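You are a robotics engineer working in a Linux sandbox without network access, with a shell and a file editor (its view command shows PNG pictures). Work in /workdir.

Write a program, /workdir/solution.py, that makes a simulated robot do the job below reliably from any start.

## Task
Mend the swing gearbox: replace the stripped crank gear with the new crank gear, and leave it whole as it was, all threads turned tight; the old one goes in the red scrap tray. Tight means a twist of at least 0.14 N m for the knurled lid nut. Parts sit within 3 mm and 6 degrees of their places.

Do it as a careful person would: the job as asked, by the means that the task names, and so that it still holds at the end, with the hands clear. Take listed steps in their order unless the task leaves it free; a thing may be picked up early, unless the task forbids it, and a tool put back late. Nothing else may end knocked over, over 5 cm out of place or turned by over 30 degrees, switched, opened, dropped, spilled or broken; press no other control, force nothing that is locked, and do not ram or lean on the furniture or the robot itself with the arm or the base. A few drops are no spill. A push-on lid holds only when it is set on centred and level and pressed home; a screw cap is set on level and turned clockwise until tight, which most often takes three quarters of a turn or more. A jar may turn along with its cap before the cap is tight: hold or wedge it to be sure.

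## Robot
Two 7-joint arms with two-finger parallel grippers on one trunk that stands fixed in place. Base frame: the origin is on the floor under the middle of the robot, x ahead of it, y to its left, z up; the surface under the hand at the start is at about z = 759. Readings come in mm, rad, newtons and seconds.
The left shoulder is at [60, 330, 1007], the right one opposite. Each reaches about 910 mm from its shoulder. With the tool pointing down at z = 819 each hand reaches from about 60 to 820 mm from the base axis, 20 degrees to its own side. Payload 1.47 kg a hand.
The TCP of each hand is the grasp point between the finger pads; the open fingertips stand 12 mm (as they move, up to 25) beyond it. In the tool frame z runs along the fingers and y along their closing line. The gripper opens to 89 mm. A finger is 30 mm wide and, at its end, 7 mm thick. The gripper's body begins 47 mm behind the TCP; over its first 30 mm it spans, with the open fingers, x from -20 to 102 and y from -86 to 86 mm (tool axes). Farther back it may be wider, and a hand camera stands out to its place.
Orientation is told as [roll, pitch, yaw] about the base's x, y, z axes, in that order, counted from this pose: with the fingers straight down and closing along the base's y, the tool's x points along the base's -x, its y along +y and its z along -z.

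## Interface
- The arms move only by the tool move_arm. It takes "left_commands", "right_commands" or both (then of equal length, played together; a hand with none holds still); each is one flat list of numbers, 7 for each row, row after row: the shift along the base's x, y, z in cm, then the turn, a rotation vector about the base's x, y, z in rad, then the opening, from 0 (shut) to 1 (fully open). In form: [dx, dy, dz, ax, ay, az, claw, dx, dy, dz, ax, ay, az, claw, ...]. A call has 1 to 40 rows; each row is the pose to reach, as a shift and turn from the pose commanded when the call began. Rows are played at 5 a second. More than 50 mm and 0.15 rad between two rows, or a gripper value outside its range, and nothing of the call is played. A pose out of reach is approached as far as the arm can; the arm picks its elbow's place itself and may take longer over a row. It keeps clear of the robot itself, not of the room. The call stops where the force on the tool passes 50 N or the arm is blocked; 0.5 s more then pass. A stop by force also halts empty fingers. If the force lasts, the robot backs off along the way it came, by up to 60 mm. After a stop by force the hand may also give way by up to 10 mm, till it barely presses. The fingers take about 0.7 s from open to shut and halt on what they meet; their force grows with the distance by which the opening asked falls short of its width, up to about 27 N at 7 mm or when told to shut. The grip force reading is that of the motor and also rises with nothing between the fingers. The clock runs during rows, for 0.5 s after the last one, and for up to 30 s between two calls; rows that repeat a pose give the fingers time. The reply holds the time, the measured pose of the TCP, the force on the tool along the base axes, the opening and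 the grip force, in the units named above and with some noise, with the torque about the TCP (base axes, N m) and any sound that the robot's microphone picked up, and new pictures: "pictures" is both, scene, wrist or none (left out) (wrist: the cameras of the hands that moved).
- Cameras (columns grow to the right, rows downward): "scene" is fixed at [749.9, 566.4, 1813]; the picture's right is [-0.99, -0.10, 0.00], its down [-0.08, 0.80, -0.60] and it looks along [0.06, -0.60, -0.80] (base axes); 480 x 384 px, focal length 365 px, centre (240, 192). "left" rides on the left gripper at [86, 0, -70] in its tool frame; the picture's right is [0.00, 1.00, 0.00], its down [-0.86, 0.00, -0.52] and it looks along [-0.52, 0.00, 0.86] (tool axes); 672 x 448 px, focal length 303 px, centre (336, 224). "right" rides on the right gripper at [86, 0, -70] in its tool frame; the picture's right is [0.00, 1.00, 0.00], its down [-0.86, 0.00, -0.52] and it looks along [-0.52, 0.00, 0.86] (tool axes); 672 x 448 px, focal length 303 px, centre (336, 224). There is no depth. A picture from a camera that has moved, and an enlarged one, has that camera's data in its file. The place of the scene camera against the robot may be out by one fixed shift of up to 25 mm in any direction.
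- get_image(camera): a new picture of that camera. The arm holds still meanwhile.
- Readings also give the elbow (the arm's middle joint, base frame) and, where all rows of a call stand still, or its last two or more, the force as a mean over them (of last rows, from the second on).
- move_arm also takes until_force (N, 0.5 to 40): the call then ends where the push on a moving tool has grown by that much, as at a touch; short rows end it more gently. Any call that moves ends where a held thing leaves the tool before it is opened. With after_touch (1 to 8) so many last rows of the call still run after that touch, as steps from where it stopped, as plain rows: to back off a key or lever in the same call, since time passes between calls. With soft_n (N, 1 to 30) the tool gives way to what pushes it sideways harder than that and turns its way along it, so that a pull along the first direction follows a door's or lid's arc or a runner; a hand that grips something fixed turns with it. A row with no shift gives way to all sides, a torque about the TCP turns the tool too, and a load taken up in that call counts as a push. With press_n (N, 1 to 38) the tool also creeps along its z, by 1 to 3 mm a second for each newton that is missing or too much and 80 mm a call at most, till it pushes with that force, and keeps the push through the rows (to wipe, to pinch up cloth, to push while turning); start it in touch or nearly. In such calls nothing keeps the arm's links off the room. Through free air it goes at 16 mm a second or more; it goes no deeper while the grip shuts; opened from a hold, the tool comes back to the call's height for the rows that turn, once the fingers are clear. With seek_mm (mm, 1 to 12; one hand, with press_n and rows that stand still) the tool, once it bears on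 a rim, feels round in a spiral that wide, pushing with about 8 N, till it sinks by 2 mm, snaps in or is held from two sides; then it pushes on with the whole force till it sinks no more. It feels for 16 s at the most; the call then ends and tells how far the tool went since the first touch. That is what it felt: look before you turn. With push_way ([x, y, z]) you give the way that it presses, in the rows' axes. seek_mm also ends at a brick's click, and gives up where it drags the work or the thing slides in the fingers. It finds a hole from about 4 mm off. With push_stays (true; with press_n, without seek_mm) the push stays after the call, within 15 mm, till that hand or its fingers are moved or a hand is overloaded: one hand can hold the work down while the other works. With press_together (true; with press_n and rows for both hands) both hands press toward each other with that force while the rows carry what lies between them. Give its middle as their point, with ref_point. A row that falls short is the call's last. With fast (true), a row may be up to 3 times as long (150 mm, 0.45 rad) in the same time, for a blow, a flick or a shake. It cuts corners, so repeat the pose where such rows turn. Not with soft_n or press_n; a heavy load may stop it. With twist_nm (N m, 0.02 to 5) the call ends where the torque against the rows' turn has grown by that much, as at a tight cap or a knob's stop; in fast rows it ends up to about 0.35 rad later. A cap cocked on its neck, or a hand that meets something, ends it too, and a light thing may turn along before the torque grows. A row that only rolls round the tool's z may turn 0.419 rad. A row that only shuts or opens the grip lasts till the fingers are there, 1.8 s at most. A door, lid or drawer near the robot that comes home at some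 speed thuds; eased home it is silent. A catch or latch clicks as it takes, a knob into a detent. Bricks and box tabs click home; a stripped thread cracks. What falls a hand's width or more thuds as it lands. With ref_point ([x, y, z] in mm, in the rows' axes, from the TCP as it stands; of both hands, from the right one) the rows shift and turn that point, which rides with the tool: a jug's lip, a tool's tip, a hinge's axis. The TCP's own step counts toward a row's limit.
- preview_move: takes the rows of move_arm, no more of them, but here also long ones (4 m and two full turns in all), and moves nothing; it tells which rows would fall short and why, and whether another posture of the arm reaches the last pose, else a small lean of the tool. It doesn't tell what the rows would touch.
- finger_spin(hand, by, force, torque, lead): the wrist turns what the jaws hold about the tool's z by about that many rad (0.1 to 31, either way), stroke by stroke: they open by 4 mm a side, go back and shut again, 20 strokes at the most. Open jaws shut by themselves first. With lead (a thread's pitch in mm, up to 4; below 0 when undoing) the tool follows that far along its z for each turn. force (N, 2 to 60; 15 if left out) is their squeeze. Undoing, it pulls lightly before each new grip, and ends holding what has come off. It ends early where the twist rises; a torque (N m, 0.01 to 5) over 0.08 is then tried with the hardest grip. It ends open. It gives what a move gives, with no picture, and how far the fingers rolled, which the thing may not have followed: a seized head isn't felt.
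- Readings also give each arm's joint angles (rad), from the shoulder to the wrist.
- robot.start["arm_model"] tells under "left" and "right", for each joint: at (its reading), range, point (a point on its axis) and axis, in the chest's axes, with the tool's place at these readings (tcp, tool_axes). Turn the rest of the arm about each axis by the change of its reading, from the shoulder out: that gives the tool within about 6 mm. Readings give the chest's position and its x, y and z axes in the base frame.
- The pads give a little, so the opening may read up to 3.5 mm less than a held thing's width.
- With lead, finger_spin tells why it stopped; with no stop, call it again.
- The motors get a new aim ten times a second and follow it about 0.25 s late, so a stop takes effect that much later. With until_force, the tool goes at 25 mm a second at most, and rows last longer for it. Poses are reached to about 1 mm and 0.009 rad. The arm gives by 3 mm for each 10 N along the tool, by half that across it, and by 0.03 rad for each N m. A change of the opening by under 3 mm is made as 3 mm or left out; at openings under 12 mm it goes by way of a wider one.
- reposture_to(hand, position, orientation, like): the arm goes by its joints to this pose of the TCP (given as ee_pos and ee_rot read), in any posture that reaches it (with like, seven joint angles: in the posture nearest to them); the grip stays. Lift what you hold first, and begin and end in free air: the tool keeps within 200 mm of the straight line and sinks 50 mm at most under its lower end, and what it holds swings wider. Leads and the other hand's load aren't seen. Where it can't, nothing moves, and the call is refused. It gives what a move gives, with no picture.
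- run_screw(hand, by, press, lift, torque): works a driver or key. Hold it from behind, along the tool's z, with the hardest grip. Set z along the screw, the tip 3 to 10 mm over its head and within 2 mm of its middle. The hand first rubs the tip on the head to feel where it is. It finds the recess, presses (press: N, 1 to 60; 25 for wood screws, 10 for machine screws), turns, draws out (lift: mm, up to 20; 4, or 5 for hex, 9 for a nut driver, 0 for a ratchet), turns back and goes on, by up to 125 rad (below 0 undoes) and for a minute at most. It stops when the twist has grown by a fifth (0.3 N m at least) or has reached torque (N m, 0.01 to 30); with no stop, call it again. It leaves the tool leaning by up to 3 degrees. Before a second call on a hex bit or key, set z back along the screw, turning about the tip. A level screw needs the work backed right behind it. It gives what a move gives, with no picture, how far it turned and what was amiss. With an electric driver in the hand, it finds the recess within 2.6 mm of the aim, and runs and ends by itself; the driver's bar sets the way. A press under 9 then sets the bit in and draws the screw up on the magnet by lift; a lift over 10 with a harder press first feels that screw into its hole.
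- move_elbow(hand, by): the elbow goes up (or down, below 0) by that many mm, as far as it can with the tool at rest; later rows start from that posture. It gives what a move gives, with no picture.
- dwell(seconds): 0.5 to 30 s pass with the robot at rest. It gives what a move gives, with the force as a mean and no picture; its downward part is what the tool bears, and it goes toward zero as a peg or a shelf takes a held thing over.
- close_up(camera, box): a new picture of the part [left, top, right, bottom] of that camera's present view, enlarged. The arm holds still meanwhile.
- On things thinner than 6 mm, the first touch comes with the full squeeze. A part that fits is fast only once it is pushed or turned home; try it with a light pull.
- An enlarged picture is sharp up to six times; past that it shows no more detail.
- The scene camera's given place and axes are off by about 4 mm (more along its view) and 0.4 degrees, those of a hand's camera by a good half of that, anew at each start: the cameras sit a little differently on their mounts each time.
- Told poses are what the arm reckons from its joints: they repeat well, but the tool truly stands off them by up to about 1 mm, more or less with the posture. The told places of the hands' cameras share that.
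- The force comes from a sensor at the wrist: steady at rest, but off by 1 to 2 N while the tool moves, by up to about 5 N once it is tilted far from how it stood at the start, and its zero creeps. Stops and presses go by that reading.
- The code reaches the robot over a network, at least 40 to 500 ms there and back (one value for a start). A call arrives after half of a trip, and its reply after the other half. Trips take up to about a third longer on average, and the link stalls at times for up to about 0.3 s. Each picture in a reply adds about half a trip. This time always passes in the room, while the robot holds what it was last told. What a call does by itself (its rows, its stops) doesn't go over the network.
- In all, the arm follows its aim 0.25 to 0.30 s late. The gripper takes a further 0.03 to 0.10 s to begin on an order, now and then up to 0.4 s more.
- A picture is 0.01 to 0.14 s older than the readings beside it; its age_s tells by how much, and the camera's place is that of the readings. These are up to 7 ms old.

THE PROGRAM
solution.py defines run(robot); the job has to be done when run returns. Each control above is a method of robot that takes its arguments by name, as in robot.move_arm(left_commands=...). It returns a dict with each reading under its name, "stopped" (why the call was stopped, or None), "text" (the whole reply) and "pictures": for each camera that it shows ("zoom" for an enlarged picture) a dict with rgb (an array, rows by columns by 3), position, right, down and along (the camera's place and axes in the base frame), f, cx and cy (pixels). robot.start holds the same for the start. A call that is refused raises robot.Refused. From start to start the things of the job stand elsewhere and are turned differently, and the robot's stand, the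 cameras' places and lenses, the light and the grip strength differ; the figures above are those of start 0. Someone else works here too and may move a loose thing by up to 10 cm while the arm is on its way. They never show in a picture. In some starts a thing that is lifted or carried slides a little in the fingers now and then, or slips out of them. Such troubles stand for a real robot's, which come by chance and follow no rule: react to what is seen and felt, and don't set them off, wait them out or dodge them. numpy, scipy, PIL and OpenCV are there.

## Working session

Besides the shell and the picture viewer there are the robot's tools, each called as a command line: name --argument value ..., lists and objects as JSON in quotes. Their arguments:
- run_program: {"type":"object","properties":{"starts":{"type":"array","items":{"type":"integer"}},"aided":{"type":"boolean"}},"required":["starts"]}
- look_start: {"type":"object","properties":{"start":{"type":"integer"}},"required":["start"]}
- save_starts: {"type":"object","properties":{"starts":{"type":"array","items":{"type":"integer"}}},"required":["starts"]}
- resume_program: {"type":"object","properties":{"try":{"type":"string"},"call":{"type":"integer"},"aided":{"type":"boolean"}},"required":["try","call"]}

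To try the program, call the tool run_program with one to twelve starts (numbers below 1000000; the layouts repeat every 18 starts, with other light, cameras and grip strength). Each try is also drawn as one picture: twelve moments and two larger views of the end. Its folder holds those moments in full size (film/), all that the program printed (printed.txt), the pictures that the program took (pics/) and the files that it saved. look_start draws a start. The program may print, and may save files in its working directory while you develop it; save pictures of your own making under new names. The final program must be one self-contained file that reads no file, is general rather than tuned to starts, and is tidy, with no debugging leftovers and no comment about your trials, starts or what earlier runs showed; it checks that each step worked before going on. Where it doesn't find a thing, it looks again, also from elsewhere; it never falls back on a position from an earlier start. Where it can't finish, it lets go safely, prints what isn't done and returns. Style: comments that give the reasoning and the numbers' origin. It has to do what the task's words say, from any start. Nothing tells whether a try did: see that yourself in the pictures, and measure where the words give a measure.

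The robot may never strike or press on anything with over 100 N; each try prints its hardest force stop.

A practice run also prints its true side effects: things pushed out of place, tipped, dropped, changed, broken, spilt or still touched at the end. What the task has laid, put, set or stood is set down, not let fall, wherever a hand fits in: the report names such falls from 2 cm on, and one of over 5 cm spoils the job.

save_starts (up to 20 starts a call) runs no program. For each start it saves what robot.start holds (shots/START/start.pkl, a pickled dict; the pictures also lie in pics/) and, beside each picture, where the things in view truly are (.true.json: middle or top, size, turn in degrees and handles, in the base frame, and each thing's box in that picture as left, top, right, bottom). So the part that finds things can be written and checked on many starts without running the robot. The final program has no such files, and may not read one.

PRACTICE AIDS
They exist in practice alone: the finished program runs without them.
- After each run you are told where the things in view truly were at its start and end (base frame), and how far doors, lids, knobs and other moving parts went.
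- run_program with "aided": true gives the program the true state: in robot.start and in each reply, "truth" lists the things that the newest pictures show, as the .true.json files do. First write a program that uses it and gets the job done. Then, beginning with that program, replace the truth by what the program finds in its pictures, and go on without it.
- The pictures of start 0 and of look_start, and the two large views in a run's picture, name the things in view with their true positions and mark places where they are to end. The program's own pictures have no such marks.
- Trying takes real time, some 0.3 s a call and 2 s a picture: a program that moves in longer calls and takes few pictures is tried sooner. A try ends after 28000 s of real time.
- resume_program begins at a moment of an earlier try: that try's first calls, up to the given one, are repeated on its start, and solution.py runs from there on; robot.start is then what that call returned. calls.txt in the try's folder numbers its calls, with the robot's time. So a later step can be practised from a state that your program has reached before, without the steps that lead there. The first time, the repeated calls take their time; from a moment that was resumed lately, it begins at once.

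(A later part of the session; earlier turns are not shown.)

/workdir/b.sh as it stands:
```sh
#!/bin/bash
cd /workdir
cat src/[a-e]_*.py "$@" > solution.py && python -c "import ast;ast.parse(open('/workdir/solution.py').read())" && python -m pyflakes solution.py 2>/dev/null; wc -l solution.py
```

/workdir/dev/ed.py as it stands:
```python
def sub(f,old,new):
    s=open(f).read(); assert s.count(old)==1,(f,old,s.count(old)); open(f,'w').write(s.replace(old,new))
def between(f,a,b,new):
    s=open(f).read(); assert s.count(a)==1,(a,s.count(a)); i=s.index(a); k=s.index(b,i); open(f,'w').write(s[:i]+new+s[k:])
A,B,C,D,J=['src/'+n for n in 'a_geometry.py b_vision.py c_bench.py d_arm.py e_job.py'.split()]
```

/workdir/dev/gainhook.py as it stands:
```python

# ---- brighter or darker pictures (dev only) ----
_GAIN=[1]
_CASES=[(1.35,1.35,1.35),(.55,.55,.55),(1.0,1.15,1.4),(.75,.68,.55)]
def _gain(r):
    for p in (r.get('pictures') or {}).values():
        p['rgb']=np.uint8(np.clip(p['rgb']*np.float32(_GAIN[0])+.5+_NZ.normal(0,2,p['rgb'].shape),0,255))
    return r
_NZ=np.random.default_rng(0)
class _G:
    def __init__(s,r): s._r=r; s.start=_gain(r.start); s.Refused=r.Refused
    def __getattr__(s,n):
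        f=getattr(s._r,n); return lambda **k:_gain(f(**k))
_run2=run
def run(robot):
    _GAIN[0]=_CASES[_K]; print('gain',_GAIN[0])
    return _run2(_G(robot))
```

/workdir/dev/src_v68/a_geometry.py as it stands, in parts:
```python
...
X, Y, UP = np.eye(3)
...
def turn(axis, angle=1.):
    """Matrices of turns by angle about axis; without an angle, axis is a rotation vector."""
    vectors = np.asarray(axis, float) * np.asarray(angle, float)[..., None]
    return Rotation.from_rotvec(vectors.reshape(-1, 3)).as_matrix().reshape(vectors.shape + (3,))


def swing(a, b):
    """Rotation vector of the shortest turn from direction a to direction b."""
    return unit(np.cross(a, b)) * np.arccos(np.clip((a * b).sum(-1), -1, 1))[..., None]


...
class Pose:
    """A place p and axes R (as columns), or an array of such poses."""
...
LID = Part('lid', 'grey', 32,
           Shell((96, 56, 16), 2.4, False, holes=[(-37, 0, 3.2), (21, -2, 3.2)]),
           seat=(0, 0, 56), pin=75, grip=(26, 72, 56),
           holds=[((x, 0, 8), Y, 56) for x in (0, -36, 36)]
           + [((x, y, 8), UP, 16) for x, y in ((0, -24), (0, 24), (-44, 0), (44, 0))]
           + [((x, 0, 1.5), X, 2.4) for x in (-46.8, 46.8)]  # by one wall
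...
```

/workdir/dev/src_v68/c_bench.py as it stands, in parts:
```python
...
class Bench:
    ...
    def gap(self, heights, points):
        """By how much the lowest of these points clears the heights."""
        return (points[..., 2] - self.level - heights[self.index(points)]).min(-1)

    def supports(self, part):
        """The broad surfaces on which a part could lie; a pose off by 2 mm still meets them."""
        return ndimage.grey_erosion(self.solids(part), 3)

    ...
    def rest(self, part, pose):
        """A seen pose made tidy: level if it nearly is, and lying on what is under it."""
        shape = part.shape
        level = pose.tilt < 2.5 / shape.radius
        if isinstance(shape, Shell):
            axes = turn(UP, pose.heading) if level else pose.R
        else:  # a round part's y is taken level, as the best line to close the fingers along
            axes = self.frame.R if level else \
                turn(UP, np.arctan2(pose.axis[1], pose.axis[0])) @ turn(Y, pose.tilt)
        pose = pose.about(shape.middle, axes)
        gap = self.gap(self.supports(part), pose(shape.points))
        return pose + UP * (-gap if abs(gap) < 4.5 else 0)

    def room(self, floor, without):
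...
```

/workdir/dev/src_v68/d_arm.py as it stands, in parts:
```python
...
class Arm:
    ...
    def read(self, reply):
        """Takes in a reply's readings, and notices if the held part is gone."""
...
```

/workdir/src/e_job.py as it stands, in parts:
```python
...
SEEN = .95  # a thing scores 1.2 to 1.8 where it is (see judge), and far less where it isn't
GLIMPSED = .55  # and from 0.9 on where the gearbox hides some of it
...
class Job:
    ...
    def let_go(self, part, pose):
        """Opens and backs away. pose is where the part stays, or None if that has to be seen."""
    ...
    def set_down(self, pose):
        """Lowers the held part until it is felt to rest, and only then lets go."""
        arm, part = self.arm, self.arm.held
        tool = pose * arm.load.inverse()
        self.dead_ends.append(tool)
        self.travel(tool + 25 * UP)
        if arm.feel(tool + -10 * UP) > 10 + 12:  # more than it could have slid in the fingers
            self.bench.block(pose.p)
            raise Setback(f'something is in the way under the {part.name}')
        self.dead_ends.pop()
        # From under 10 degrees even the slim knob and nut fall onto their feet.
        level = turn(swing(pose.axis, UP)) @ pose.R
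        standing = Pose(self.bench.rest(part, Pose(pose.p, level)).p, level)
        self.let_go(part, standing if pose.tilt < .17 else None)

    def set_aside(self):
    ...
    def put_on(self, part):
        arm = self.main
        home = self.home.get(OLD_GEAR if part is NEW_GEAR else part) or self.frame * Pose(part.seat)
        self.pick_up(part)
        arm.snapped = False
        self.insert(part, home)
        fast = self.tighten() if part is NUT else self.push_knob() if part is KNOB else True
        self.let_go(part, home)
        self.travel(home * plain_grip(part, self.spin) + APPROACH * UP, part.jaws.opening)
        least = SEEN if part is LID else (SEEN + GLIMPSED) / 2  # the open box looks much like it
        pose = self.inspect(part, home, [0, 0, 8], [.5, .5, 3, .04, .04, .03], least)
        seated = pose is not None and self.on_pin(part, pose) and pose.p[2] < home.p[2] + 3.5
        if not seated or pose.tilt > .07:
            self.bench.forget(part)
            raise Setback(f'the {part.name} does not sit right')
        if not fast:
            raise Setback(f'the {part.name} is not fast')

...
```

```bash
cd /workdir; grep -n "judge\|recognise\|^ *[>!<] \(put_on\|find\|take\|insert\)" runs/077_start1014/log.txt | cut -c1-200 | sed -n 1,200p | tail -75
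```

```text
153:   judge inspect knob 1.63 <[607.2 -63.  834. ] hd -90 tilt 0.0> ERR [-0.78 -0.03  1.  ] 
175:> take_off lid nut 
178: > take lid nut <[ 0.  0. 32.] yaw 0 lean 0> [36,21.30] 
183:   judge inspect lid nut 1.13 <[609.4  -4.7 832. ] hd -90 tilt 0.0> ERR [-0.58  0.29  1.  ] 
208:> take_off lid 
211: > take lid <[ 0.  0. 26.] yaw 0 lean 0> [72,56] 
216:   judge inspect lid 1.06 <[610.  -41.2 816. ] hd -90 tilt 0.0> ERR [-0.03  0.82  1.  ] 
239:> take_off worm wheel 
242: > take worm wheel <[ 0.   0.  42.5] yaw 0 lean 0> [28,13] 
247:   judge inspect worm wheel 1.27 <[607.3 -62.3 800. ] hd -90 tilt 0.0> ERR [-0.65  0.67  1.  ] 
273: > take stripped crank gear <[ 0.  0. 38.] yaw 0 lean 0> [28,13] 
278:   judge inspect stripped crank gear 1.62 <[607.3 -35.4 800. ] hd -90 tilt 0.0> ERR [-0.68  0.6   1.  ] 
292:  judge fit_tray scrap tray 1.23 <[603.7 147.9 760. ] hd 129 tilt 0.0> ERR [-0.26  1.9   1.5 ] 
309:   judge inspect stripped crank gear 1.74 <[607.2 140.8 764. ] hd -90 tilt 0.0> ERR [-1.78  1.76  0.99] 
313:   judge fit_tray scrap tray 1.59 <[603.3 147.7 760. ] hd 129 tilt 0.0> ERR [-0.69  1.74  1.5 ] 
316:> put_on new crank gear 
319: > take new crank gear <[ 0.  0. 38.] yaw 0 lean 0> [28,13] 
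324:   judge inspect new crank gear 0.90 <[514.3  15.7 760. ] hd -90 tilt 0.0> ERR [-0.73  0.75  1.  ] 
331: > insert new crank gear <[607.3 -35.4 800. ] hd -90 tilt 0.0> 
337:   judge inspect new crank gear 0.75 <[606.7 -35.1 861.1] hd -90 tilt 0.4> ERR [-0.35  0.8   2.15] 
349:  judge inspect new crank gear 0.70 <[607.1 -36.  801.1] hd -90 tilt 2.8> ERR [-0.6   0.58  2.1 ] 
350:! put_on Setback('the new crank gear does not sit right') 
351:> put_on new crank gear 
353:  > find new crank gear 
372:   recognise new crank gear [620.65 -86.72 813.  ] 0.16 <[617.3 -88.2 796. ] hd -100 tilt 98.9> ERR [  9.29 -65.07 -18.04]
373:   recognise new crank gear [628.15 -90.47 820.5 ] 0.34 <[630.2 -82.8 840.3] yaw 4 lean 9> ERR [ 24.18 -45.99  15.44]
383:   recognise new crank gear [ 515.65 -105.47  768.  ] 0.09 <[516.6 -90.5 772.7] yaw -62 lean 35> ERR [-90.55 -61.86 -49.97]
384:   recognise new crank gear [519.4  -94.22 790.5 ] 0.26 <[538.  -98.8 804.9] yaw 180 lean 54> ERR [-80.59 -62.96 -14.71]
394:   recognise new crank gear [605.65 -60.47 828.  ] 0.50 <[624.6 -63.1 833.3] yaw 179 lean 52> ERR [  6.33 -27.03  13.33]
395:   recognise new crank gear [605.65 -30.47 805.5 ] 0.70 <[607.4 -35.7 799.5] hd -97 tilt 0.5> ERR [-0.58  0.17  0.47]
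405:   recognise new crank gear [577.   109.03 768.  ] 0.54 <[570.  104.3 770. ] hd -135 tilt 59.5> ERR [-46.63 133.23 -35.46]
406:   recognise new crank gear [607.   135.28 773.  ] 0.61 <[608.6 140.1 770.4] yaw -121 lean 1> ERR [  0.86 176.15 -54.6 ]
416:   recognise new crank gear [577.32 -54.15 768.  ] 0.28 <[588.  -51.8 772.8] hd -11 tilt 107.1> ERR [-32.43 -15.71 -43.06]
417:   recognise new crank gear [607.32 -35.4  813.  ] 0.72 <[607.3 -35.6 799.3] hd 0 tilt 0.6> ERR [-0.66  0.3   0.29]
433:   recognise new crank gear [744.4  112.03 783.  ] 0.31 <[739.9 108.2 778.2] hd 21 tilt 22.6> ERR [134.63 148.36 -21.84]
434:   recognise new crank gear [740.65 127.03 768.  ] 0.27 <[743.4 134.9 758.8] hd 81 tilt 92.7> ERR [131.95 158.41 -53.77]
444:   recognise new crank gear [733.15  78.28 783.  ] 0.50 <[748.5  79.8 794.2] yaw 168 lean 63> ERR [129.32 118.81 -23.68]
445:   recognise new crank gear [729.4   48.28 783.  ] 0.36 <[725.7  43.5 791.2] yaw 75 lean 58> ERR [120.4   90.12 -27.76]
467:   recognise new crank gear [740.65 112.03 783.  ] 0.37 <[747.8 102.1 795.7] hd 153 tilt 66.3> ERR [151.3  134.89 -11.04]
468:   recognise new crank gear [725.65 104.53 790.5 ] 0.40 <[712.5 112.3 790.8] yaw -12 lean 56> ERR [115.   145.78 -28.38]
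478:   recognise new crank gear [740.65 104.53 783.  ] 0.38 <[739.5 116.8 797.5] yaw -124 lean 51> ERR [127.34 143.55 -22.64]
479:   recognise new crank gear [729.4   74.53 783.  ] 0.32 <[744.5  79.  800.6] yaw 167 lean 62> ERR [125.47 118.35 -17.43]
480:  < find None 133.0s 
482: > take new crank gear <[ 0.  0. 38.] yaw 0 lean 0> [28,13] 
487:   judge inspect new crank gear 0.60 <[607.2 -35.7 800. ] hd -90 tilt 0.0> ERR [-0.79  0.26  1.  ] ALT
496: > insert new crank gear <[607.3 -35.4 800. ] hd -90 tilt 0.0> 
502:   judge inspect new crank gear 0.79 <[607.2 -34.4 862.1] hd -90 tilt 0.5> ERR [0.05 0.53 2.14] 
515:  judge inspect new crank gear 0.82 <[607.2 -36.3 800.9] hd -90 tilt 2.9> ERR [-0.57  0.29  1.87] 
517:< put_on None 134.4s 
518:> put_on worm wheel 
521: > take worm wheel <[ 0.   0.  42.5] yaw 0 lean 0> [28,13] 
526:   judge inspect worm wheel 1.77 <[531.6 -47.7 760. ] hd -90 tilt 0.0> ERR [-0.45  1.32  1.  ] 
532: > insert worm wheel <[607.3 -62.3 800. ] hd -90 tilt 0.0> 
538:   judge inspect worm wheel 1.13 <[606.7 -62.6 861.7] hd -90 tilt 0.5> ERR [-0.25  1.44  2.68] 
552:  judge inspect worm wheel 1.32 <[607.4 -62.4 800.5] hd -90 tilt 1.7> ERR [-0.34  0.88  1.49] 
554:> put_on lid 
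557: > take lid <[ 0.  0. 26.] yaw 0 lean 0> [72,56] 
562:   judge inspect lid 1.02 <[723.4  82.9 760. ] hd -105 tilt 0.0> ERR [-0.58 -0.05  1.  ] 
571: > insert lid <[610.  -41.2 816. ] hd -90 tilt 0.0> 
577:   judge inspect lid 1.01 <[608.6 -39.7 860.7] hd -91 tilt 0.4> ERR [-0.33  1.29  1.68] 
589:  judge inspect lid 1.20 <[610.6 -42.1 815.9] hd -90 tilt 0.5> ERR [-0.41  0.93  0.92] 
591:> put_on lid nut 
594: > take lid nut <[ 0.  0. 32.] yaw 0 lean 0> [36,21.30] 
599:   judge inspect lid nut 1.28 <[652.4  60.5 760. ] hd -120 tilt 0.0> ERR [-0.59  0.46  1.  ] 
607: > insert lid nut <[609.4  -4.7 832. ] hd -90 tilt 0.0> 
613:   judge inspect lid nut 1.29 <[608.5  -4.7 860. ] hd -91 tilt 1.2> ERR [-0.53 -0.45  1.03] 
630:  judge inspect lid nut 1.17 <[610.1  -4.6 832.3] hd -90 tilt 1.9> ERR [-0.17  0.58  1.27] 
632:> put_on knob 
635: > take knob <[ 0.  0. 35.] yaw 0 lean 0> [40,22] 
640:   judge inspect knob 1.75 <[519.  -95.6 760. ] hd -105 tilt 0.0> ERR [0.02 0.43 1.  ] 
649: > insert knob <[607.2 -63.  834. ] hd -90 tilt 0.0> 
655:   judge inspect knob 1.60 <[606.9 -63.7 861.1] hd -91 tilt 0.9> ERR [-0.19  0.55  1.05] 
672:  judge inspect knob 1.66 <[607.3 -62.8 834.3] hd -90 tilt 0.4> ERR [-0.64  0.22  1.34] 
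679:  judge inspect stripped crank gear 1.75 <[607.2 140.6 764. ] hd -90 tilt 0.0> ERR [-1.8   1.56  0.99] 
683:  judge fit_tray scrap tray 1.58 <[603.3 147.9 760. ] hd 129 tilt 0.0> ERR [-0.68  1.9   1.5 ] 
```

```bash
cd /workdir; python - <<'E'
exec(open('dev/ed.py').read())
sub(J,"""        least = SEEN if part is LID else (SEEN + GLIMPSED) / 2  # the open box looks much like it
""","""        least = SEEN if part is LID else GLIMPSED  # the open box would pass for a glimpse of a lid
""")
E
awk 'length>100{print FILENAME": "FNR}' src/*.py; cat > /tmp/k.py <<'E'

def run(robot,_r=run):
    global _K
    _K=1+int(robot.start['pictures']['scene']['rgb'].sum())%3
    return _r(robot)
E
./b.sh dev/hook.py dev/gainhook.py /tmp/k.py
```

```text
1975 solution.py
```

run_program --starts '[3008,45678,1010,3013,31337,70007]' --aided true

```text
start 3008: the program ran to its end; ended at 694 s after 303 calls; force stops 0; side effects: none; picture: runs/078_start3008/film.png
truly, at the start (base frame, mm): new crank gear middle [439.0, -19.0, 772.0], turned 96.0 degrees; gearbox lid middle [510.0, -42.0, 823.0], turned -90.0 degrees; knurled lid nut middle [510.0, -5.0, 841.0], turned -90.0 degrees; swing knob middle [508.0, -63.0, 847.0], turned -90.0 degrees; swing scrap top [484.0, 135.0, 763.0], turned -69.0 degrees; red scrap tray middle [484.0, 135.0, 771.0], turned -69.0 degrees
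truly, at the end (base frame, mm): gearbox lid middle [511.0, -42.0, 823.0], turned -90.0 degrees; knurled lid nut middle [510.0, -5.0, 841.0], turned -34.0 degrees; swing knob middle [508.0, -63.0, 847.0], turned -90.0 degrees; stripped crank gear middle [489.0, 123.0, 776.0], turned -89.0 degrees; swing scrap top [484.0, 134.0, 763.0], turned -69.0 degrees
truly, parts that move: press ram slides from 0 (shut) to 44 (open) mm: -0 at the start, -0 to -0 on the way, -0 at the end; press lever turns from 0 (shut) to 115 (open) degrees: -0 at the start, -0 to -0 on the way, -0 at the end
gain (1.0, 1.15, 1.4)
fit the lid: the lid is not where it was; trying again
fit the lid: the lid does not sit straight in the fingers; trying again
The gearbox is mended.
calls 303 clock 693.9 cpu 43

start 45678: the program ran to its end; ended at 675 s after 237 calls; force stops 0; side effects: none; picture: runs/078_start45678/film.png
truly, at the start (base frame, mm): new crank gear middle [649.0, 28.0, 772.0], turned -41.0 degrees; gearbox lid middle [610.0, -142.0, 823.0], turned -90.0 degrees; knurled lid nut middle [610.0, -105.0, 841.0], turned -90.0 degrees; swing knob middle [608.0, -163.0, 847.0], turned -90.0 degrees; swing scrap top [531.0, -23.0, 763.0], turned 49.0 degrees; red scrap tray middle [531.0, -23.0, 771.0], turned 49.0 degrees
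truly, at the end (base frame, mm): new crank gear middle [608.0, -136.0, 812.0], turned -43.0 degrees; gearbox lid middle [611.0, -142.0, 823.0], turned -90.0 degrees; knurled lid nut middle [610.0, -105.0, 841.0], turned 1.0 degrees; swing knob middle [608.0, -163.0, 847.0], turned -90.0 degrees; stripped crank gear middle [539.0, -12.0, 776.0], turned -90.0 degrees; swing scrap top [531.0, -22.0, 763.0], turned 49.0 degrees
truly, parts that move: press ram slides from 0 (shut) to 44 (open) mm: -0 at the start, -0 to -0 on the way, -0 at the end; press lever turns from 0 (shut) to 115 (open) degrees: -0 at the start, -0 to -0 on the way, -0 at the end
gain (0.55, 0.55, 0.55)
The gearbox is mended.
calls 237 clock 675.2 cpu 27

start 1010: the program ran to its end; ended at 661 s after 244 calls; force stops 0; side effects: none; picture: runs/078_start1010/film.png
truly, at the start (base frame, mm): new crank gear middle [439.0, -19.0, 772.0], turned 96.0 degrees; gearbox lid middle [510.0, -42.0, 823.0], turned -90.0 degrees; knurled lid nut middle [510.0, -5.0, 841.0], turned -90.0 degrees; swing knob middle [508.0, -63.0, 847.0], turned -90.0 degrees; swing scrap top [484.0, 135.0, 763.0], turned -69.0 degrees; red scrap tray middle [484.0, 135.0, 771.0], turned -69.0 degrees
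truly, at the end (base frame, mm): gearbox lid middle [510.0, -42.0, 823.0], turned -90.0 degrees; knurled lid nut middle [510.0, -5.0, 841.0], turned -87.0 degrees; swing knob middle [508.0, -63.0, 847.0], turned -90.0 degrees; stripped crank gear middle [487.0, 124.0, 776.0], turned -90.0 degrees; swing scrap top [484.0, 135.0, 763.0], turned -69.0 degrees
truly, parts that move: press ram slides from 0 (shut) to 44 (open) mm: -0 at the start, -0 to -0 on the way, -0 at the end; press lever turns from 0 (shut) to 115 (open) degrees: -0 at the start, -0 to -0 on the way, -0 at the end
gain (0.55, 0.55, 0.55)
The gearbox is mended.
calls 244 clock 660.6 cpu 26

start 3013: the program ran to its end; ended at 767 s after 271 calls; force stops 0; side effects: none; picture: runs/078_start3013/film.png
truly, at the start (base frame, mm): new crank gear middle [633.0, 100.0, 772.0], turned 24.0 degrees; gearbox lid middle [560.0, -92.0, 823.0], turned -90.0 degrees; knurled lid nut middle [560.0, -55.0, 841.0], turned -90.0 degrees; swing knob middle [558.0, -113.0, 847.0], turned -90.0 degrees; swing scrap top [501.0, 35.0, 763.0], turned -87.0 degrees; red scrap tray middle [501.0, 35.0, 771.0], turned -87.0 degrees
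truly, at the end (base frame, mm): gearbox lid middle [560.0, -92.0, 823.0], turned -90.0 degrees; knurled lid nut middle [560.0, -55.0, 841.0], turned -94.0 degrees; swing knob middle [558.0, -113.0, 847.0], turned -90.0 degrees; stripped crank gear middle [503.0, 37.0, 776.0], turned -90.0 degrees; swing scrap top [501.0, 35.0, 763.0], turned -87.0 degrees
truly, parts that move: press ram slides from 0 (shut) to 44 (open) mm: -0 at the start, -0 to -0 on the way, -0 at the end
gain (0.75, 0.68, 0.55)
screw the lid nut tight: the fingers did not close on the lid nut; trying again
The gearbox is mended.
calls 271 clock 767.0 cpu 35

start 31337: the program ran to its end; ended at 705 s after 268 calls; force stops 0; side effects: none; picture: runs/078_start31337/film.png
truly, at the start (base frame, mm): new crank gear middle [472.0, -200.0, 772.0], turned -108.0 degrees; gearbox lid middle [560.0, -192.0, 823.0], turned -90.0 degrees; knurled lid nut middle [560.0, -155.0, 841.0], turned -90.0 degrees; swing knob middle [558.0, -213.0, 847.0], turned -90.0 degrees; swing scrap top [532.0, -52.0, 763.0], turned -83.0 degrees; red scrap tray middle [532.0, -52.0, 771.0], turned -83.0 degrees
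truly, at the end (base frame, mm): new crank gear middle [558.0, -186.0, 812.0], turned -108.0 degrees; gearbox lid middle [561.0, -192.0, 823.0], turned -90.0 degrees; knurled lid nut middle [560.0, -155.0, 841.0], turned -30.0 degrees; swing knob middle [558.0, -213.0, 847.0], turned -89.0 degrees; stripped crank gear middle [534.0, -62.0, 776.0], turned -59.0 degrees; swing scrap top [532.0, -52.0, 763.0], turned -83.0 degrees
truly, parts that move: press ram slides from 0 (shut) to 44 (open) mm: -0 at the start, -0 to -0 on the way, -0 at the end; press lever turns from 0 (shut) to 115 (open) degrees: -0 at the start, -0 to -0 on the way, -0 at the end
gain (1.0, 1.15, 1.4)
push the knob home: the knob is not where it was; trying again
The gearbox is mended.
calls 268 clock 704.5 cpu 36

start 70007: the program ran to its end; ended at 666 s after 242 calls; force stops 0; side effects: none; picture: runs/078_start70007/film.png
truly, at the start (base frame, mm): new crank gear middle [468.0, 399.0, 772.0], turned 22.0 degrees; gearbox lid middle [567.0, 437.0, 823.0], turned -45.0 degrees; knurled lid nut middle [541.0, 463.0, 841.0], turned -45.0 degrees; swing knob middle [581.0, 421.0, 847.0], turned -45.0 degrees; swing scrap top [428.0, 561.0, 763.0], turned 173.0 degrees; red scrap tray middle [428.0, 561.0, 771.0], turned 173.0 degrees
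truly, at the end (base frame, mm): gearbox lid middle [568.0, 437.0, 823.0], turned -45.0 degrees; knurled lid nut middle [541.0, 463.0, 841.0], turned -36.0 degrees; swing knob middle [581.0, 421.0, 847.0], turned -45.0 degrees; stripped crank gear middle [437.0, 559.0, 776.0], turned -45.0 degrees; swing scrap top [428.0, 561.0, 763.0], turned 173.0 degrees; red scrap tray middle [428.0, 561.0, 771.0], turned 173.0 degrees
truly, parts that move: press ram slides from 0 (shut) to 44 (open) mm: -0 at the start, -0 to -0 on the way, -0 at the end; press lever turns from 0 (shut) to 115 (open) degrees: -0 at the start, -0 to -0 on the way, -0 at the end
gain (0.75, 0.68, 0.55)
The gearbox is mended.
calls 242 clock 666.2 cpu 26
```

```bash
cd /workdir; cat ev.sh lg.sh; ./ev.sh runs/078_start3008 "put_on lid $" 70 2>/dev/null | cut -c1-220 | head -70
```

```text
#!/bin/bash
# ev.sh dir pattern nlines [nth]: events only
L=$1/log.txt; n=$(grep -nE "${2:-FORCED}" $L | sed -n ${4:-1}p | cut -d: -f1)
tail -n +$n $L | grep -vE "preview every|^ *#[0-9]+ t|^ *[<>] (inspect|plain_way|resting_place|let_go|set_aside|find)|^ *! (set_down|set_aside|put_on|take_off|scrap)" | awk '/ pic [0-9]+$/{p=p" "$NF; next}{if(p)print "pics"p; p=""; print}' | sed -E 's/^ +//; s/ +/ /g' | cut -c1-170 | head -${3:-40}
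#!/bin/bash
# lg.sh dir from-pattern nlines
L=$1/log.txt; n=$(grep -nE "${2:-^> survey}" $L | sed -n ${4:-1}p | cut -d: -f1)
tail -n +$n $L | sed -E 's/ j \[[^]]*\]//; s/; the commanded pose[^]]*//; s/the force on the tool changed by as much as was asked/TOUCH/; s/stopped in row ([0-9]+) \([a-z]+ hand\):/stop\1/; s/ +/ /2g' | grep -vE "preview every| pic |^ *< inspect|^ *> inspect" | cut -c1-200 | head -${3:-60}
> put_on lid 
> take lid <[ 0. 0. 26.] yaw 0 lean 0> [72,56] 
pics 23
judge inspect lid 0.32 <[625.2 -31.1 759.2] hd -96 tilt 0.0> ERR [ 4.21 56.92 0.2 ] 
! take Setback('the lid is not where it was') 
> put_on lid 
pics 24 25 26 27 28 29
recognise lid [ 620.29 -141.05 767.2 ] 1.54 <[ 618.3 -129. 757.1] hd -90 tilt 0.3> ERR [ 0.22 -0.98 -1.85]
> shift lid 
> take lid <[-40.3 0. 27.5] yaw 0 lean 30> [64,56] 
pics 30
judge inspect lid 1.62 <[ 618.2 -128.4 759.2] hd -90 tilt 0.0> ERR [ 0.18 -0.36 0.2 ] 
> set_down <[624.3 -59.7 765.9] hd -90 tilt 8.0> 
> take lid <[ 0. 0. 26.] yaw 0 lean 0> [72,56] 
pics 31
judge inspect lid 0.90 <[627.8 -55.2 765.9] hd -90 tilt 0.0> ERR [1.82 5.8 6.88] 
> insert lid <[510.4 -42.4 815.2] hd -90 tilt 0.0> 
pics 32
judge inspect lid 0.78 <[509.7 -43.3 858.9] hd -90 tilt 5.4> ERR [-0.76 5.12 5.88] 
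! insert Setback('the lid does not sit straight in the fingers') 
> set_down <[396.3 -37.3 759.2] hd -90 tilt 0.0> 
> put_on lid 
> take lid <[ 0. 0. 26.] yaw 0 lean 0> [72,56] 
pics 33
judge inspect lid 1.62 <[397.1 -43.6 759.2] hd -90 tilt 0.0> ERR [ 0.06 -0.62 0.2 ] 
> insert lid <[510.4 -42.4 815.2] hd -90 tilt 0.0> 
pics 34
judge inspect lid 1.21 <[510.9 -42.5 860.5] hd -90 tilt 0.7> ERR [-0.01 -0.46 0.47] 
pics 35
judge inspect lid 1.58 <[511.2 -42.7 814.5] hd -90 tilt 0.3> ERR [ 0.25 -0.7 -0.46] 
> put_on lid nut 
> take lid nut <[ 0. 0. 32.] yaw -30 lean 0> [36,21.30] 
pics 36
judge inspect lid nut 1.63 <[563.7 58.9 759.2] hd -45 tilt 0.0> ERR [-0.32 -1.06 0.2 ] 
> insert lid nut <[510.2 -5.9 831.2] hd -90 tilt 0.0> 
pics 37
judge inspect lid nut 1.66 <[511.1 -7.6 859.9] hd -60 tilt 1.2> ERR [ 0.06 -1.36 -0.06] 
> tighten 
< tighten True 0.0s 
pics 38
judge inspect lid nut 1.60 <[510.3 -6. 831.3] hd -90 tilt 0.8> ERR [ 0.37 -0.9 0.3 ] 
> put_on knob 
> take knob <[ 0. 0. 35.] yaw 0 lean 0> [40,22] 
pics 39
judge inspect knob 1.68 <[625. 47. 759.2] hd -90 tilt 0.0> ERR [ 0.98 -1.03 0.2 ] 
> insert knob <[508.4 -64.1 833.2] hd -90 tilt 0.0> 
pics 40
judge inspect knob 1.27 <[508.6 -64.6 859.8] hd -90 tilt 0.4> ERR [ 0.57 -1.49 -0.21] 
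> push_knob 
< push_knob True 0.0s 
pics 41
judge inspect knob 1.77 <[508.6 -63.9 833.3] hd -90 tilt 0.6> ERR [ 0.52 -1.03 0.3 ] 
> scrapped 
pics 42
judge inspect stripped crank gear 1.74 <[490. 123.3 763.2] hd -90 tilt 0.0> ERR [1.04 0.3 0.19] 
pics 43
> fit_tray [v] [485.19 135.37 759.2 ] [1.94] 
judge fit_tray scrap tray 1.49 <[485.1 135.1 759.2] hd 111 tilt 0.0> ERR [1.05 1.08 0.7 ] 
< fit_tray True 0.3s 
< scrapped True 0.7s 
> withdraw left 
```

```bash
cd /workdir; grep -n -B22 -A30 "did not close" runs/078_start3013/log.txt | cut -c1-230 | head -90
```

```text
330- > inspect lid <[561.2 -90.8 815.4] hd -90 tilt 0.0> [0,0,8] [0.50,0.50,3,0.04,0.04,0.03] 0.95 
331-  #185 pic 25
332-  judge inspect lid 1.57 <[561.8 -90.8 815.1] hd -90 tilt 0.4> ERR [1.74 1.22 0.07] 
333- < inspect <[561.8 -90.8 815.1] hd -90 tilt 0.4> 0.4s ERR [1.74 1.22 0.07]
334-> put_on lid nut 
335- > plain_way lid nut 
336- < plain_way <[ 0.  0. 32.] yaw 0 lean 0> 0.0s 
337- > take lid nut <[ 0.  0. 32.] yaw 0 lean 0> [36,21.30] 
338-  #186 preview every row is in reach
339-  #187 t481.9 l 6r <[602.5  34.7 836.3] yaw -105 lean 0> F [-0.6  0.2 -0.5] w 36.5 j [ 0.62  0.64 -0.15  1.53  0.1   0.99  1.75] e 204  
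340-  > inspect lid nut <[602.5  35.2 759.4] hd -105 tilt 0.0> [8,8,0] [2,2,0,0,0,0.05] 
341-   #188 pic 26
342-   judge inspect lid nut 1.81 <[603.2  35.6 759.4] hd -105 tilt 0.0> ERR [1.2  1.57 0.4 ] 
343-  < inspect <[603.2  35.6 759.4] hd -105 tilt 0.0> 0.3s ERR [1.2  1.57 0.4 ]
344-  #189 t484.2 l 2r <[603.   35.6 821.9] yaw -105 lean 0> F [-0.6  0.1 -0.6] w 36.5 j [ 0.61  0.65 -0.15  1.55  0.11  0.94  1.74] e 201  
345-  #190 t486.1 l 4r <[604.1  35.7 821. ] yaw -105 lean 0> F [-0.6  0.2 -0.4] w 36.5 j [ 0.61  0.66 -0.15  1.55  0.11  0.94  1.75] e 200  
346-  #191 t487.9 l 4r <[602.7  35.5 821.5] yaw -105 lean 1> F [-0.6  0.1 -0.4] w 36.5 j [ 0.62  0.66 -0.15  1.54  0.11  0.95  1.75] e 199  
347-  #192 t489.6 l 4r <[603.1  35.7 821.2] yaw -105 lean 0> F [-0.5  0.2 -0.5] w 36.5 j [ 0.61  0.66 -0.15  1.55  0.11  0.94  1.75] e 201  
348-  #193 t492.8 l 11r <[603.6  35.7 791.4] yaw -105 lean 0> F [-0.6  0.1 -0.4] w 36.5 j [ 0.61  0.7  -0.14  1.57  0.12  0.88  1.74] e 190 {'until_force': 5} 
349-  #194 t494.9 l 3r <[603.6  35.7 791.5] yaw -105 lean 0> F [-0.5  0.1 -0.4] w 0.0 j [ 0.61  0.7  -0.14  1.57  0.12  0.88  1.74] e 190  
350-  #195 t496.7 l 3r <[603.6  35.7 791.5] yaw -105 lean 0> F [-0.4  0.  -0.3] w 35.9 j [ 0.61  0.7  -0.14  1.57  0.12  0.88  1.74] e 190  
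351-  #196 t498.2 l 2r <[603.   35.2 822. ] yaw -105 lean 0> F [-0.5  0.3 -0.5] w 35.9 j [ 0.61  0.66 -0.15  1.55  0.11  0.94  1.75] e 200  
352: ! take Setback('the fingers did not close on the lid nut') 
353:! put_on Setback('the fingers did not close on the lid nut') 
354-> put_on lid nut 
355- > plain_way lid nut 
356-  > find lid nut 
357-   #197 preview every row is in reach
358-   #198 t500.1 l 2r <[603.2  35.6 832.8] yaw -105 lean 0> F [-0.6  0.3 -0.4] w 35.9 j [ 0.61  0.64 -0.15  1.54  0.11  0.97  1.75] e 204  
359-   #199 t502.5 l 7r <[ 559.7   84.1 1049.6] yaw -90 lean 0> F [-0.7  0.5 -0.5] w 88.3 j [ 0.64  0.28 -0.22  1.45  0.07  1.41  1.99] e 267  
360-   #200 pic 27
361-   #201 preview every row is in reach
362-   #202 t505.7 l 4r <[ 561.5  -41.5 1048.7] yaw -90 lean 0> F [-0.7  0.1 -0.6] w 88.3 j [ 0.73  0.58 -0.16  1.01  0.09  1.56  2.17] e 216  
363-   #203 pic 28
364-   #204 preview every row is in reach
365-   #205 t508.7 l 4r <[ 519.7 -125.4 1043.2] yaw -90 lean 11> F [-0.3 -0.2 -0.9] w 88.3 j [ 0.88  0.45 -0.13  1.28  0.06  1.22  2.33] e 241  
366-   #206 pic 29
367-   #207 preview every row is in reach
368-   #208 t516.0 l 8r <[679.4  11.8 848.4] yaw -87 lean 0> F [-0.5  0.2 -0.4] w 88.3 j [ 0.55  0.97 -0.16  0.93  0.14  1.25  2.04] e 123  
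369-   #209 pic 30
370-   #210 preview every row is in reach
371-   #211 t521.5 l 17r <[678.5  11.4 846.9] yaw 153 lean 0> F [-0.4  0.1 -0.5] w 88.3 j [ 0.39  0.98  0.18  0.92 -0.15  1.25  0.06] e 121  
372-   #212 pic 31
373-   #213 preview every row is in reach
374-   #214 t527.3 l 17r <[678.9  12.2 847. ] yaw 32 lean 0> F [-0.7  0.1 -0.4] w 88.3 j [ 0.24  1.02  0.49  0.91 -0.43  1.29 -1.93] e 114  
375-   #215 pic 32
376-   recognise lid nut [678.76  11.46 767.4 ] 1.73 <[678.4  12.8 759.3] hd -130 tilt 1.0> ERR [1.24 1.62 0.27]
377-  < find None 9.1s 
378- < plain_way <[ 0.  0. 32.] yaw 0 lean 0> 9.1s 
379- > take lid nut <[ 0.  0. 32.] yaw 0 lean 0> [36,21.30] 
380-  #216 preview every row is in reach
381-  #217 t541.2 l 32r <[678.   12.6 836.4] yaw -90 lean 0> F [-0.5  0.3 -0.6] w 35.9 j [ 0.57  0.98 -0.2   0.96  0.17  1.22  1.98] e 122  
382-  > inspect lid nut <[678.2  12.6 759.4] hd -90 tilt 0.0> [8,8,0] [2,2,0,0,0,0.05] 
383-   #218 pic 33
```

```bash
cd /workdir; python - <<'E'
exec(open('dev/ed.py').read())
sub(J,"""        level = turn(swing(pose.axis, UP)) @ pose.R
        standing = Pose(self.bench.rest(part, Pose(pose.p, level)).p, level)
        self.let_go(part, standing if pose.tilt < .17 else None)
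""","""        level = Pose(pose.p, turn(swing(pose.axis, UP)) @ pose.R)
        standing = level + UP * -self.bench.over_ground(part, level)
        self.let_go(part, standing if pose.tilt < .17 else None)
""")
sub(C,"""        gap = self.gap(self.supports(part), pose(shape.points))
        return pose + UP * (-gap if abs(gap) < 4.5 else 0)
""","""        gap = self.over_ground(part, pose)
        return pose + UP * (-gap if abs(gap) < 4.5 else 0)

    def over_ground(self, part, pose):
        return self.gap(self.supports(part), pose(part.shape.points))
""")
E
cat dev/drophook.py; ./b.sh dev/hook.py
```

```text
# ---- forced drops (dev only) ----
_DROP=dict(p=.25,n=3,parts=None,chain=.15)
_SEED=0
_rng=[None]; _dropped=[]
_move=Arm.move
def _dmove(s,*goals,opening=None):
    if _rng[0] is None: _rng[0]=np.random.default_rng(int(s.robot.start['pictures']['scene']['rgb'].sum())+_SEED)
    r=_rng[0]
    if s.held and _DROP['n']>0 and length((goals[-1].p-s.tool.p)[:2])>30 and (not _DROP['parts'] or s.held.name in _DROP['parts']) and r.random()<(_DROP['chain'] if s.held.name in _dropped else _DROP['p']):
        _DROP['n']-=1; _dropped.append(s.held.name)
        poses=s.route(goals,step=25)[:40]; k=r.integers(0,len(poses)-1)
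        poses=poses[:k+3]
        rows=np.array(s.commands(poses)[s.side+'_commands']).reshape(-1,7); rows[k:,6]=min(1,(s.opening+12)/OPEN)
        name=s.held.name; s.held=None
        s.read(s.robot.move_arm(**{s.side+'_commands':rows.ravel().tolist()})); s.claw=0; s.play([s.tool]*4)
        _log('FORCED DROP',name,_JOB[0].frame.local(poses[k].p))
        raise Setback('dropped')
    return _move(s,*goals,opening=opening)
Arm.move=_dmove
def _persist(self,task,step):
    n=0; out=[]
    try:
        while n<10:
            try:
                if self.arm and self.arm.held: self.set_aside()
                return step()
            except Setback as e:
                out.append(str(e)); n+=str(e)!='dropped'
        raise Stuck('too often')
    finally:
        del _dropped[:]
        if out: print(task+':','; '.join(out))
Job.persist=_persist
1956 solution.py
```

run_program --starts '[3008]' --aided true

```text
start 3008: the program ran to its end; ended at 704 s after 294 calls; force stops 0; side effects: none; picture: runs/079_start3008/film.png
truly, at the start (base frame, mm): new crank gear middle [439.0, -19.0, 772.0], turned 96.0 degrees; gearbox lid middle [510.0, -42.0, 823.0], turned -90.0 degrees; knurled lid nut middle [510.0, -5.0, 841.0], turned -90.0 degrees; swing knob middle [508.0, -63.0, 847.0], turned -90.0 degrees; swing scrap top [484.0, 135.0, 763.0], turned -69.0 degrees; red scrap tray middle [484.0, 135.0, 771.0], turned -69.0 degrees
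truly, at the end (base frame, mm): gearbox lid middle [510.0, -42.0, 823.0], turned -90.0 degrees; knurled lid nut middle [510.0, -5.0, 841.0], turned -89.0 degrees; swing knob middle [508.0, -63.0, 847.0], turned -90.0 degrees; stripped crank gear middle [489.0, 123.0, 776.0], turned -90.0 degrees; swing scrap top [484.0, 134.0, 763.0], turned -69.0 degrees
truly, parts that move: press ram slides from 0 (shut) to 44 (open) mm: -0 at the start, -0 to -0 on the way, -0 at the end; press lever turns from 0 (shut) to 115 (open) degrees: -0 at the start, -0 to -0 on the way, -0 at the end
lift the lid off: it slipped out of the fingers; trying again
fit the lid: it slipped out of the fingers; trying again
The gearbox is mended.
calls 294 clock 703.7 cpu 50
```

```bash
cd /workdir; ./b.sh dev/hook.py dev/drophook.py
```

```text
1990 solution.py
```

run_program --starts '[3006,3007,3009,3010,3011,3012,3014,3016]' --aided true

```text
start 3006: the program ran to its end; ended at 2741 s after 1044 calls; force stops 0; side effects: none; picture: runs/080_start3006/film.png
truly, at the start (base frame, mm): new crank gear middle [647.0, 138.0, 772.0], turned 40.0 degrees; gearbox lid middle [610.0, -42.0, 823.0], turned -90.0 degrees; knurled lid nut middle [610.0, -5.0, 841.0], turned -90.0 degrees; swing knob middle [608.0, -63.0, 847.0], turned -90.0 degrees; swing scrap top [505.0, 47.0, 763.0], turned -92.0 degrees; red scrap tray middle [505.0, 47.0, 771.0], turned -92.0 degrees
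truly, at the end (base frame, mm): new crank gear middle [647.0, 138.0, 772.0], turned 40.0 degrees; gearbox lid middle [610.0, -42.0, 823.0], turned -90.0 degrees; knurled lid nut middle [610.0, -5.0, 841.0], turned -90.0 degrees; swing knob middle [586.0, -96.0, 782.0], turned -120.0 degrees; swing scrap top [505.0, 47.0, 763.0], turned -92.0 degrees
truly, parts that move: press ram slides from 0 (shut) to 44 (open) mm: -0 at the start, -0 to -0 on the way, -0 at the end; left front guard clip turns from 0 (shut) to 90 (open) degrees: 90 at the start, 90 to 90 on the way, 90 at the end
pull the knob off: dropped; there is no way to take hold of the knob; there is no way to take hold of the knob; there is no way to take hold of the knob; there is no way to take hold of the knob; there is no way to take hold of the knob; there is no way to take hold of the knob; there is no way to take hold of the knob; there is no way to take hold of the knob; there is no way to take hold of the knob; there is no way to take hold of the knob
Giving up: too often. Not done: pull the knob off; unscrew the lid nut; lift the lid off; lift the worm wheel out; put the stripped gear into the scrap tray; fit the new crank gear; fit the worm wheel; fit the lid; screw the lid nut tight; push the knob home; see that the stripped gear is still in the tray.
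calls 1044 clock 2741.0 cpu 1041

start 3007: the program ran to its end; ended at 946 s after 417 calls; force stops 0; side effects: none; picture: runs/080_start3007/film.png
truly, at the start (base frame, mm): new crank gear middle [674.0, 15.0, 772.0], turned -141.0 degrees; gearbox lid middle [610.0, -142.0, 823.0], turned -90.0 degrees; knurled lid nut middle [610.0, -105.0, 841.0], turned -90.0 degrees; swing knob middle [608.0, -163.0, 847.0], turned -90.0 degrees; swing scrap top [511.0, -113.0, 763.0], turned -101.0 degrees; red scrap tray middle [511.0, -113.0, 771.0], turned -101.0 degrees
truly, at the end (base frame, mm): new crank gear middle [608.0, -136.0, 812.0], turned -177.0 degrees; gearbox lid middle [610.0, -143.0, 823.0], turned -90.0 degrees; knurled lid nut middle [610.0, -105.0, 841.0], turned -30.0 degrees; swing knob middle [608.0, -163.0, 847.0], turned -90.0 degrees; stripped crank gear middle [516.0, -112.0, 776.0], turned -75.0 degrees; swing scrap top [511.0, -113.0, 763.0], turned -101.0 degrees
truly, parts that move: press ram slides from 0 (shut) to 44 (open) mm: -0 at the start, -0 to -0 on the way, -0 at the end
unscrew the lid nut: dropped
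lift the worm wheel out: dropped
fit the new crank gear: dropped
The gearbox is mended.
calls 417 clock 946.3 cpu 88

start 3009: the program ran to its end; ended at 869 s after 400 calls; force stops 0; side effects: none; picture: runs/080_start3009/film.png
truly, at the start (base frame, mm): new crank gear middle [597.0, 90.0, 772.0], turned 138.0 degrees; gearbox lid middle [510.0, -92.0, 823.0], turned -90.0 degrees; knurled lid nut middle [510.0, -55.0, 841.0], turned -90.0 degrees; swing knob middle [508.0, -113.0, 847.0], turned -90.0 degrees; swing scrap top [502.0, 58.0, 763.0], turned 93.0 degrees; red scrap tray middle [502.0, 58.0, 771.0], turned 93.0 degrees
truly, at the end (base frame, mm): gearbox lid middle [510.0, -92.0, 823.0], turned -90.0 degrees; knurled lid nut middle [510.0, -55.0, 841.0], turned -90.0 degrees; swing knob middle [508.0, -113.0, 847.0], turned 28.0 degrees; stripped crank gear middle [504.0, 56.0, 776.0], turned -50.0 degrees; swing scrap top [502.0, 58.0, 763.0], turned 93.0 degrees
truly, parts that move: press ram slides from 0 (shut) to 44 (open) mm: -0 at the start, -0 to -0 on the way, -0 at the end; press lever turns from 0 (shut) to 115 (open) degrees: -0 at the start, -0 to -0 on the way, -0 at the end
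put the stripped gear into the scrap tray: dropped
fit the worm wheel: dropped
push the knob home: dropped
The gearbox is mended.
calls 400 clock 868.9 cpu 78

start 3010: the program ran to its end; ended at 775 s after 335 calls; force stops 0; side effects: none; picture: runs/080_start3010/film.png
truly, at the start (base frame, mm): new crank gear middle [519.0, -99.0, 772.0], turned -85.0 degrees; gearbox lid middle [610.0, -142.0, 823.0], turned -90.0 degrees; knurled lid nut middle [610.0, -105.0, 841.0], turned -90.0 degrees; swing knob middle [608.0, -163.0, 847.0], turned -90.0 degrees; swing scrap top [572.0, 39.0, 763.0], turned 8.0 degrees; red scrap tray middle [572.0, 39.0, 771.0], turned 8.0 degrees
truly, at the end (base frame, mm): new crank gear middle [608.0, -136.0, 812.0], turned -86.0 degrees; gearbox lid middle [610.0, -142.0, 823.0], turned -90.0 degrees; knurled lid nut middle [610.0, -105.0, 841.0], turned 146.0 degrees; swing knob middle [608.0, -163.0, 847.0], turned 67.0 degrees; stripped crank gear middle [568.0, 35.0, 776.0], turned -90.0 degrees; swing scrap top [572.0, 39.0, 763.0], turned 8.0 degrees
truly, parts that move: press ram slides from 0 (shut) to 44 (open) mm: -0 at the start, -0 to -0 on the way, -0 at the end
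pull the knob off: dropped; dropped
unscrew the lid nut: dropped
The gearbox is mended.
calls 335 clock 774.7 cpu 64

start 3011: the program ran to its end; ended at 826 s after 370 calls; force stops 0; side effects: none; picture: runs/080_start3011/film.png
truly, at the start (base frame, mm): new crank gear middle [468.0, 399.0, 772.0], turned 22.0 degrees; gearbox lid middle [567.0, 437.0, 823.0], turned -45.0 degrees; knurled lid nut middle [541.0, 463.0, 841.0], turned -45.0 degrees; swing knob middle [580.0, 421.0, 847.0], turned -45.0 degrees; swing scrap top [428.0, 561.0, 763.0], turned 173.0 degrees; red scrap tray middle [428.0, 561.0, 771.0], turned 173.0 degrees
truly, at the end (base frame, mm): gearbox lid middle [568.0, 437.0, 823.0], turned -44.0 degrees; knurled lid nut middle [541.0, 463.0, 841.0], turned -164.0 degrees; swing knob middle [580.0, 421.0, 847.0], turned -23.0 degrees; stripped crank gear middle [441.0, 561.0, 776.0], turned -45.0 degrees; swing scrap top [428.0, 561.0, 763.0], turned 173.0 degrees; red scrap tray middle [428.0, 561.0, 771.0], turned 173.0 degrees
truly, parts that move: press ram slides from 0 (shut) to 44 (open) mm: -0 at the start, -0 to -0 on the way, -0 at the end
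pull the knob off: dropped
lift the worm wheel out: dropped
screw the lid nut tight: dropped
The gearbox is mended.
calls 370 clock 825.6 cpu 70

start 3012: the program ran to its end; ended at 1235 s after 594 calls; force stops 0; side effects: none; picture: runs/080_start3012/film.png
truly, at the start (base frame, mm): new crank gear middle [515.0, 15.0, 772.0], turned -98.0 degrees; gearbox lid middle [610.0, -42.0, 823.0], turned -90.0 degrees; knurled lid nut middle [610.0, -5.0, 841.0], turned -90.0 degrees; swing knob middle [608.0, -63.0, 847.0], turned -90.0 degrees; swing scrap top [604.0, 146.0, 763.0], turned -51.0 degrees; red scrap tray middle [604.0, 146.0, 771.0], turned -51.0 degrees
truly, at the end (base frame, mm): gearbox lid middle [610.0, -42.0, 823.0], turned -90.0 degrees; knurled lid nut middle [610.0, -5.0, 841.0], turned 180.0 degrees; swing knob middle [608.0, -63.0, 847.0], turned 75.0 degrees; stripped crank gear middle [605.0, 147.0, 776.0], turned -90.0 degrees; swing scrap top [604.0, 146.0, 763.0], turned -51.0 degrees
truly, parts that move: press ram slides from 0 (shut) to 44 (open) mm: -0 at the start, -0 to -0 on the way, -0 at the end; press lever turns from 0 (shut) to 115 (open) degrees: -0 at the start, -0 to -0 on the way, -0 at the end
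fit the lid: dropped; dropped
screw the lid nut tight: the lid nut is not where it was
push the knob home: dropped
The gearbox is mended.
calls 594 clock 1235.2 cpu 168

start 3014: the program ran to its end; ended at 1994 s after 804 calls; force stops 0; side effects: none; picture: runs/080_start3014/film.png
truly, at the start (base frame, mm): new crank gear middle [699.0, 95.0, 772.0], turned -138.0 degrees; gearbox lid middle [610.0, -42.0, 823.0], turned -90.0 degrees; knurled lid nut middle [610.0, -5.0, 841.0], turned -90.0 degrees; swing knob middle [608.0, -63.0, 847.0], turned -90.0 degrees; swing scrap top [586.0, 112.0, 763.0], turned 53.0 degrees; red scrap tray middle [586.0, 112.0, 771.0], turned 53.0 degrees
truly, at the end (base frame, mm): new crank gear middle [612.0, -19.0, 812.0], turned -53.0 degrees; worm wheel middle [518.0, -157.0, 772.0], turned -106.0 degrees; gearbox lid middle [495.0, -1.0, 767.0], turned -90.0 degrees; knurled lid nut middle [652.0, 59.0, 769.0], turned -70.0 degrees; swing knob middle [520.0, -96.0, 773.0], turned -105.0 degrees; stripped crank gear middle [583.0, 108.0, 776.0], turned -105.0 degrees; swing scrap top [586.0, 112.0, 763.0], turned 53.0 degrees
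truly, parts that move: press ram slides from 0 (shut) to 44 (open) mm: -0 at the start, -0 to -0 on the way, -0 at the end; press lever turns from 0 (shut) to 115 (open) degrees: -0 at the start, -0 to -0 on the way, -0 at the end
lift the worm wheel out: dropped
fit the new crank gear: the new crank gear is not where it was; dropped; there is no way to take hold of the new crank gear; there is no way to take hold of the new crank gear; there is no way to take hold of the new crank gear; there is no way to take hold of the new crank gear; there is no way to take hold of the new crank gear; there is no way to take hold of the new crank gear; there is no way to take hold of the new crank gear; there is no way to take hold of the new crank gear; there is no way to take hold of the new crank gear
Giving up: too often. Not done: fit the new crank gear; fit the worm wheel; fit the lid; screw the lid nut tight; push the knob home; see that the stripped gear is still in the tray.
calls 804 clock 1993.5 cpu 828

start 3016: the program ran to its end; ended at 786 s after 299 calls; force stops 0; side effects: none; picture: runs/080_start3016/film.png
truly, at the start (base frame, mm): new crank gear middle [493.0, 117.0, 772.0], turned 38.0 degrees; gearbox lid middle [567.0, -58.0, 823.0], turned -45.0 degrees; knurled lid nut middle [541.0, -32.0, 841.0], turned -45.0 degrees; swing knob middle [581.0, -74.0, 847.0], turned -45.0 degrees; swing scrap top [422.0, -20.0, 763.0], turned -92.0 degrees; red scrap tray middle [422.0, -20.0, 771.0], turned -92.0 degrees
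truly, at the end (base frame, mm): new crank gear middle [562.0, -55.0, 812.0], turned 41.0 degrees; gearbox lid middle [567.0, -57.0, 823.0], turned -45.0 degrees; knurled lid nut middle [541.0, -32.0, 841.0], turned -13.0 degrees; swing knob middle [581.0, -74.0, 847.0], turned -45.0 degrees; stripped crank gear middle [421.0, -9.0, 776.0], turned -60.0 degrees; swing scrap top [422.0, -20.0, 763.0], turned -92.0 degrees; sponge middle [495.0, 566.0, 916.0]; nail brush middle [580.0, 637.0, 917.0], turned -53.0 degrees
truly, parts that move: press ram slides from 0 (shut) to 44 (open) mm: -0 at the start, -0 to -0 on the way, -0 at the end
lift the lid off: dropped
fit the lid: dropped
The gearbox is mended.
calls 299 clock 785.7 cpu 60
```

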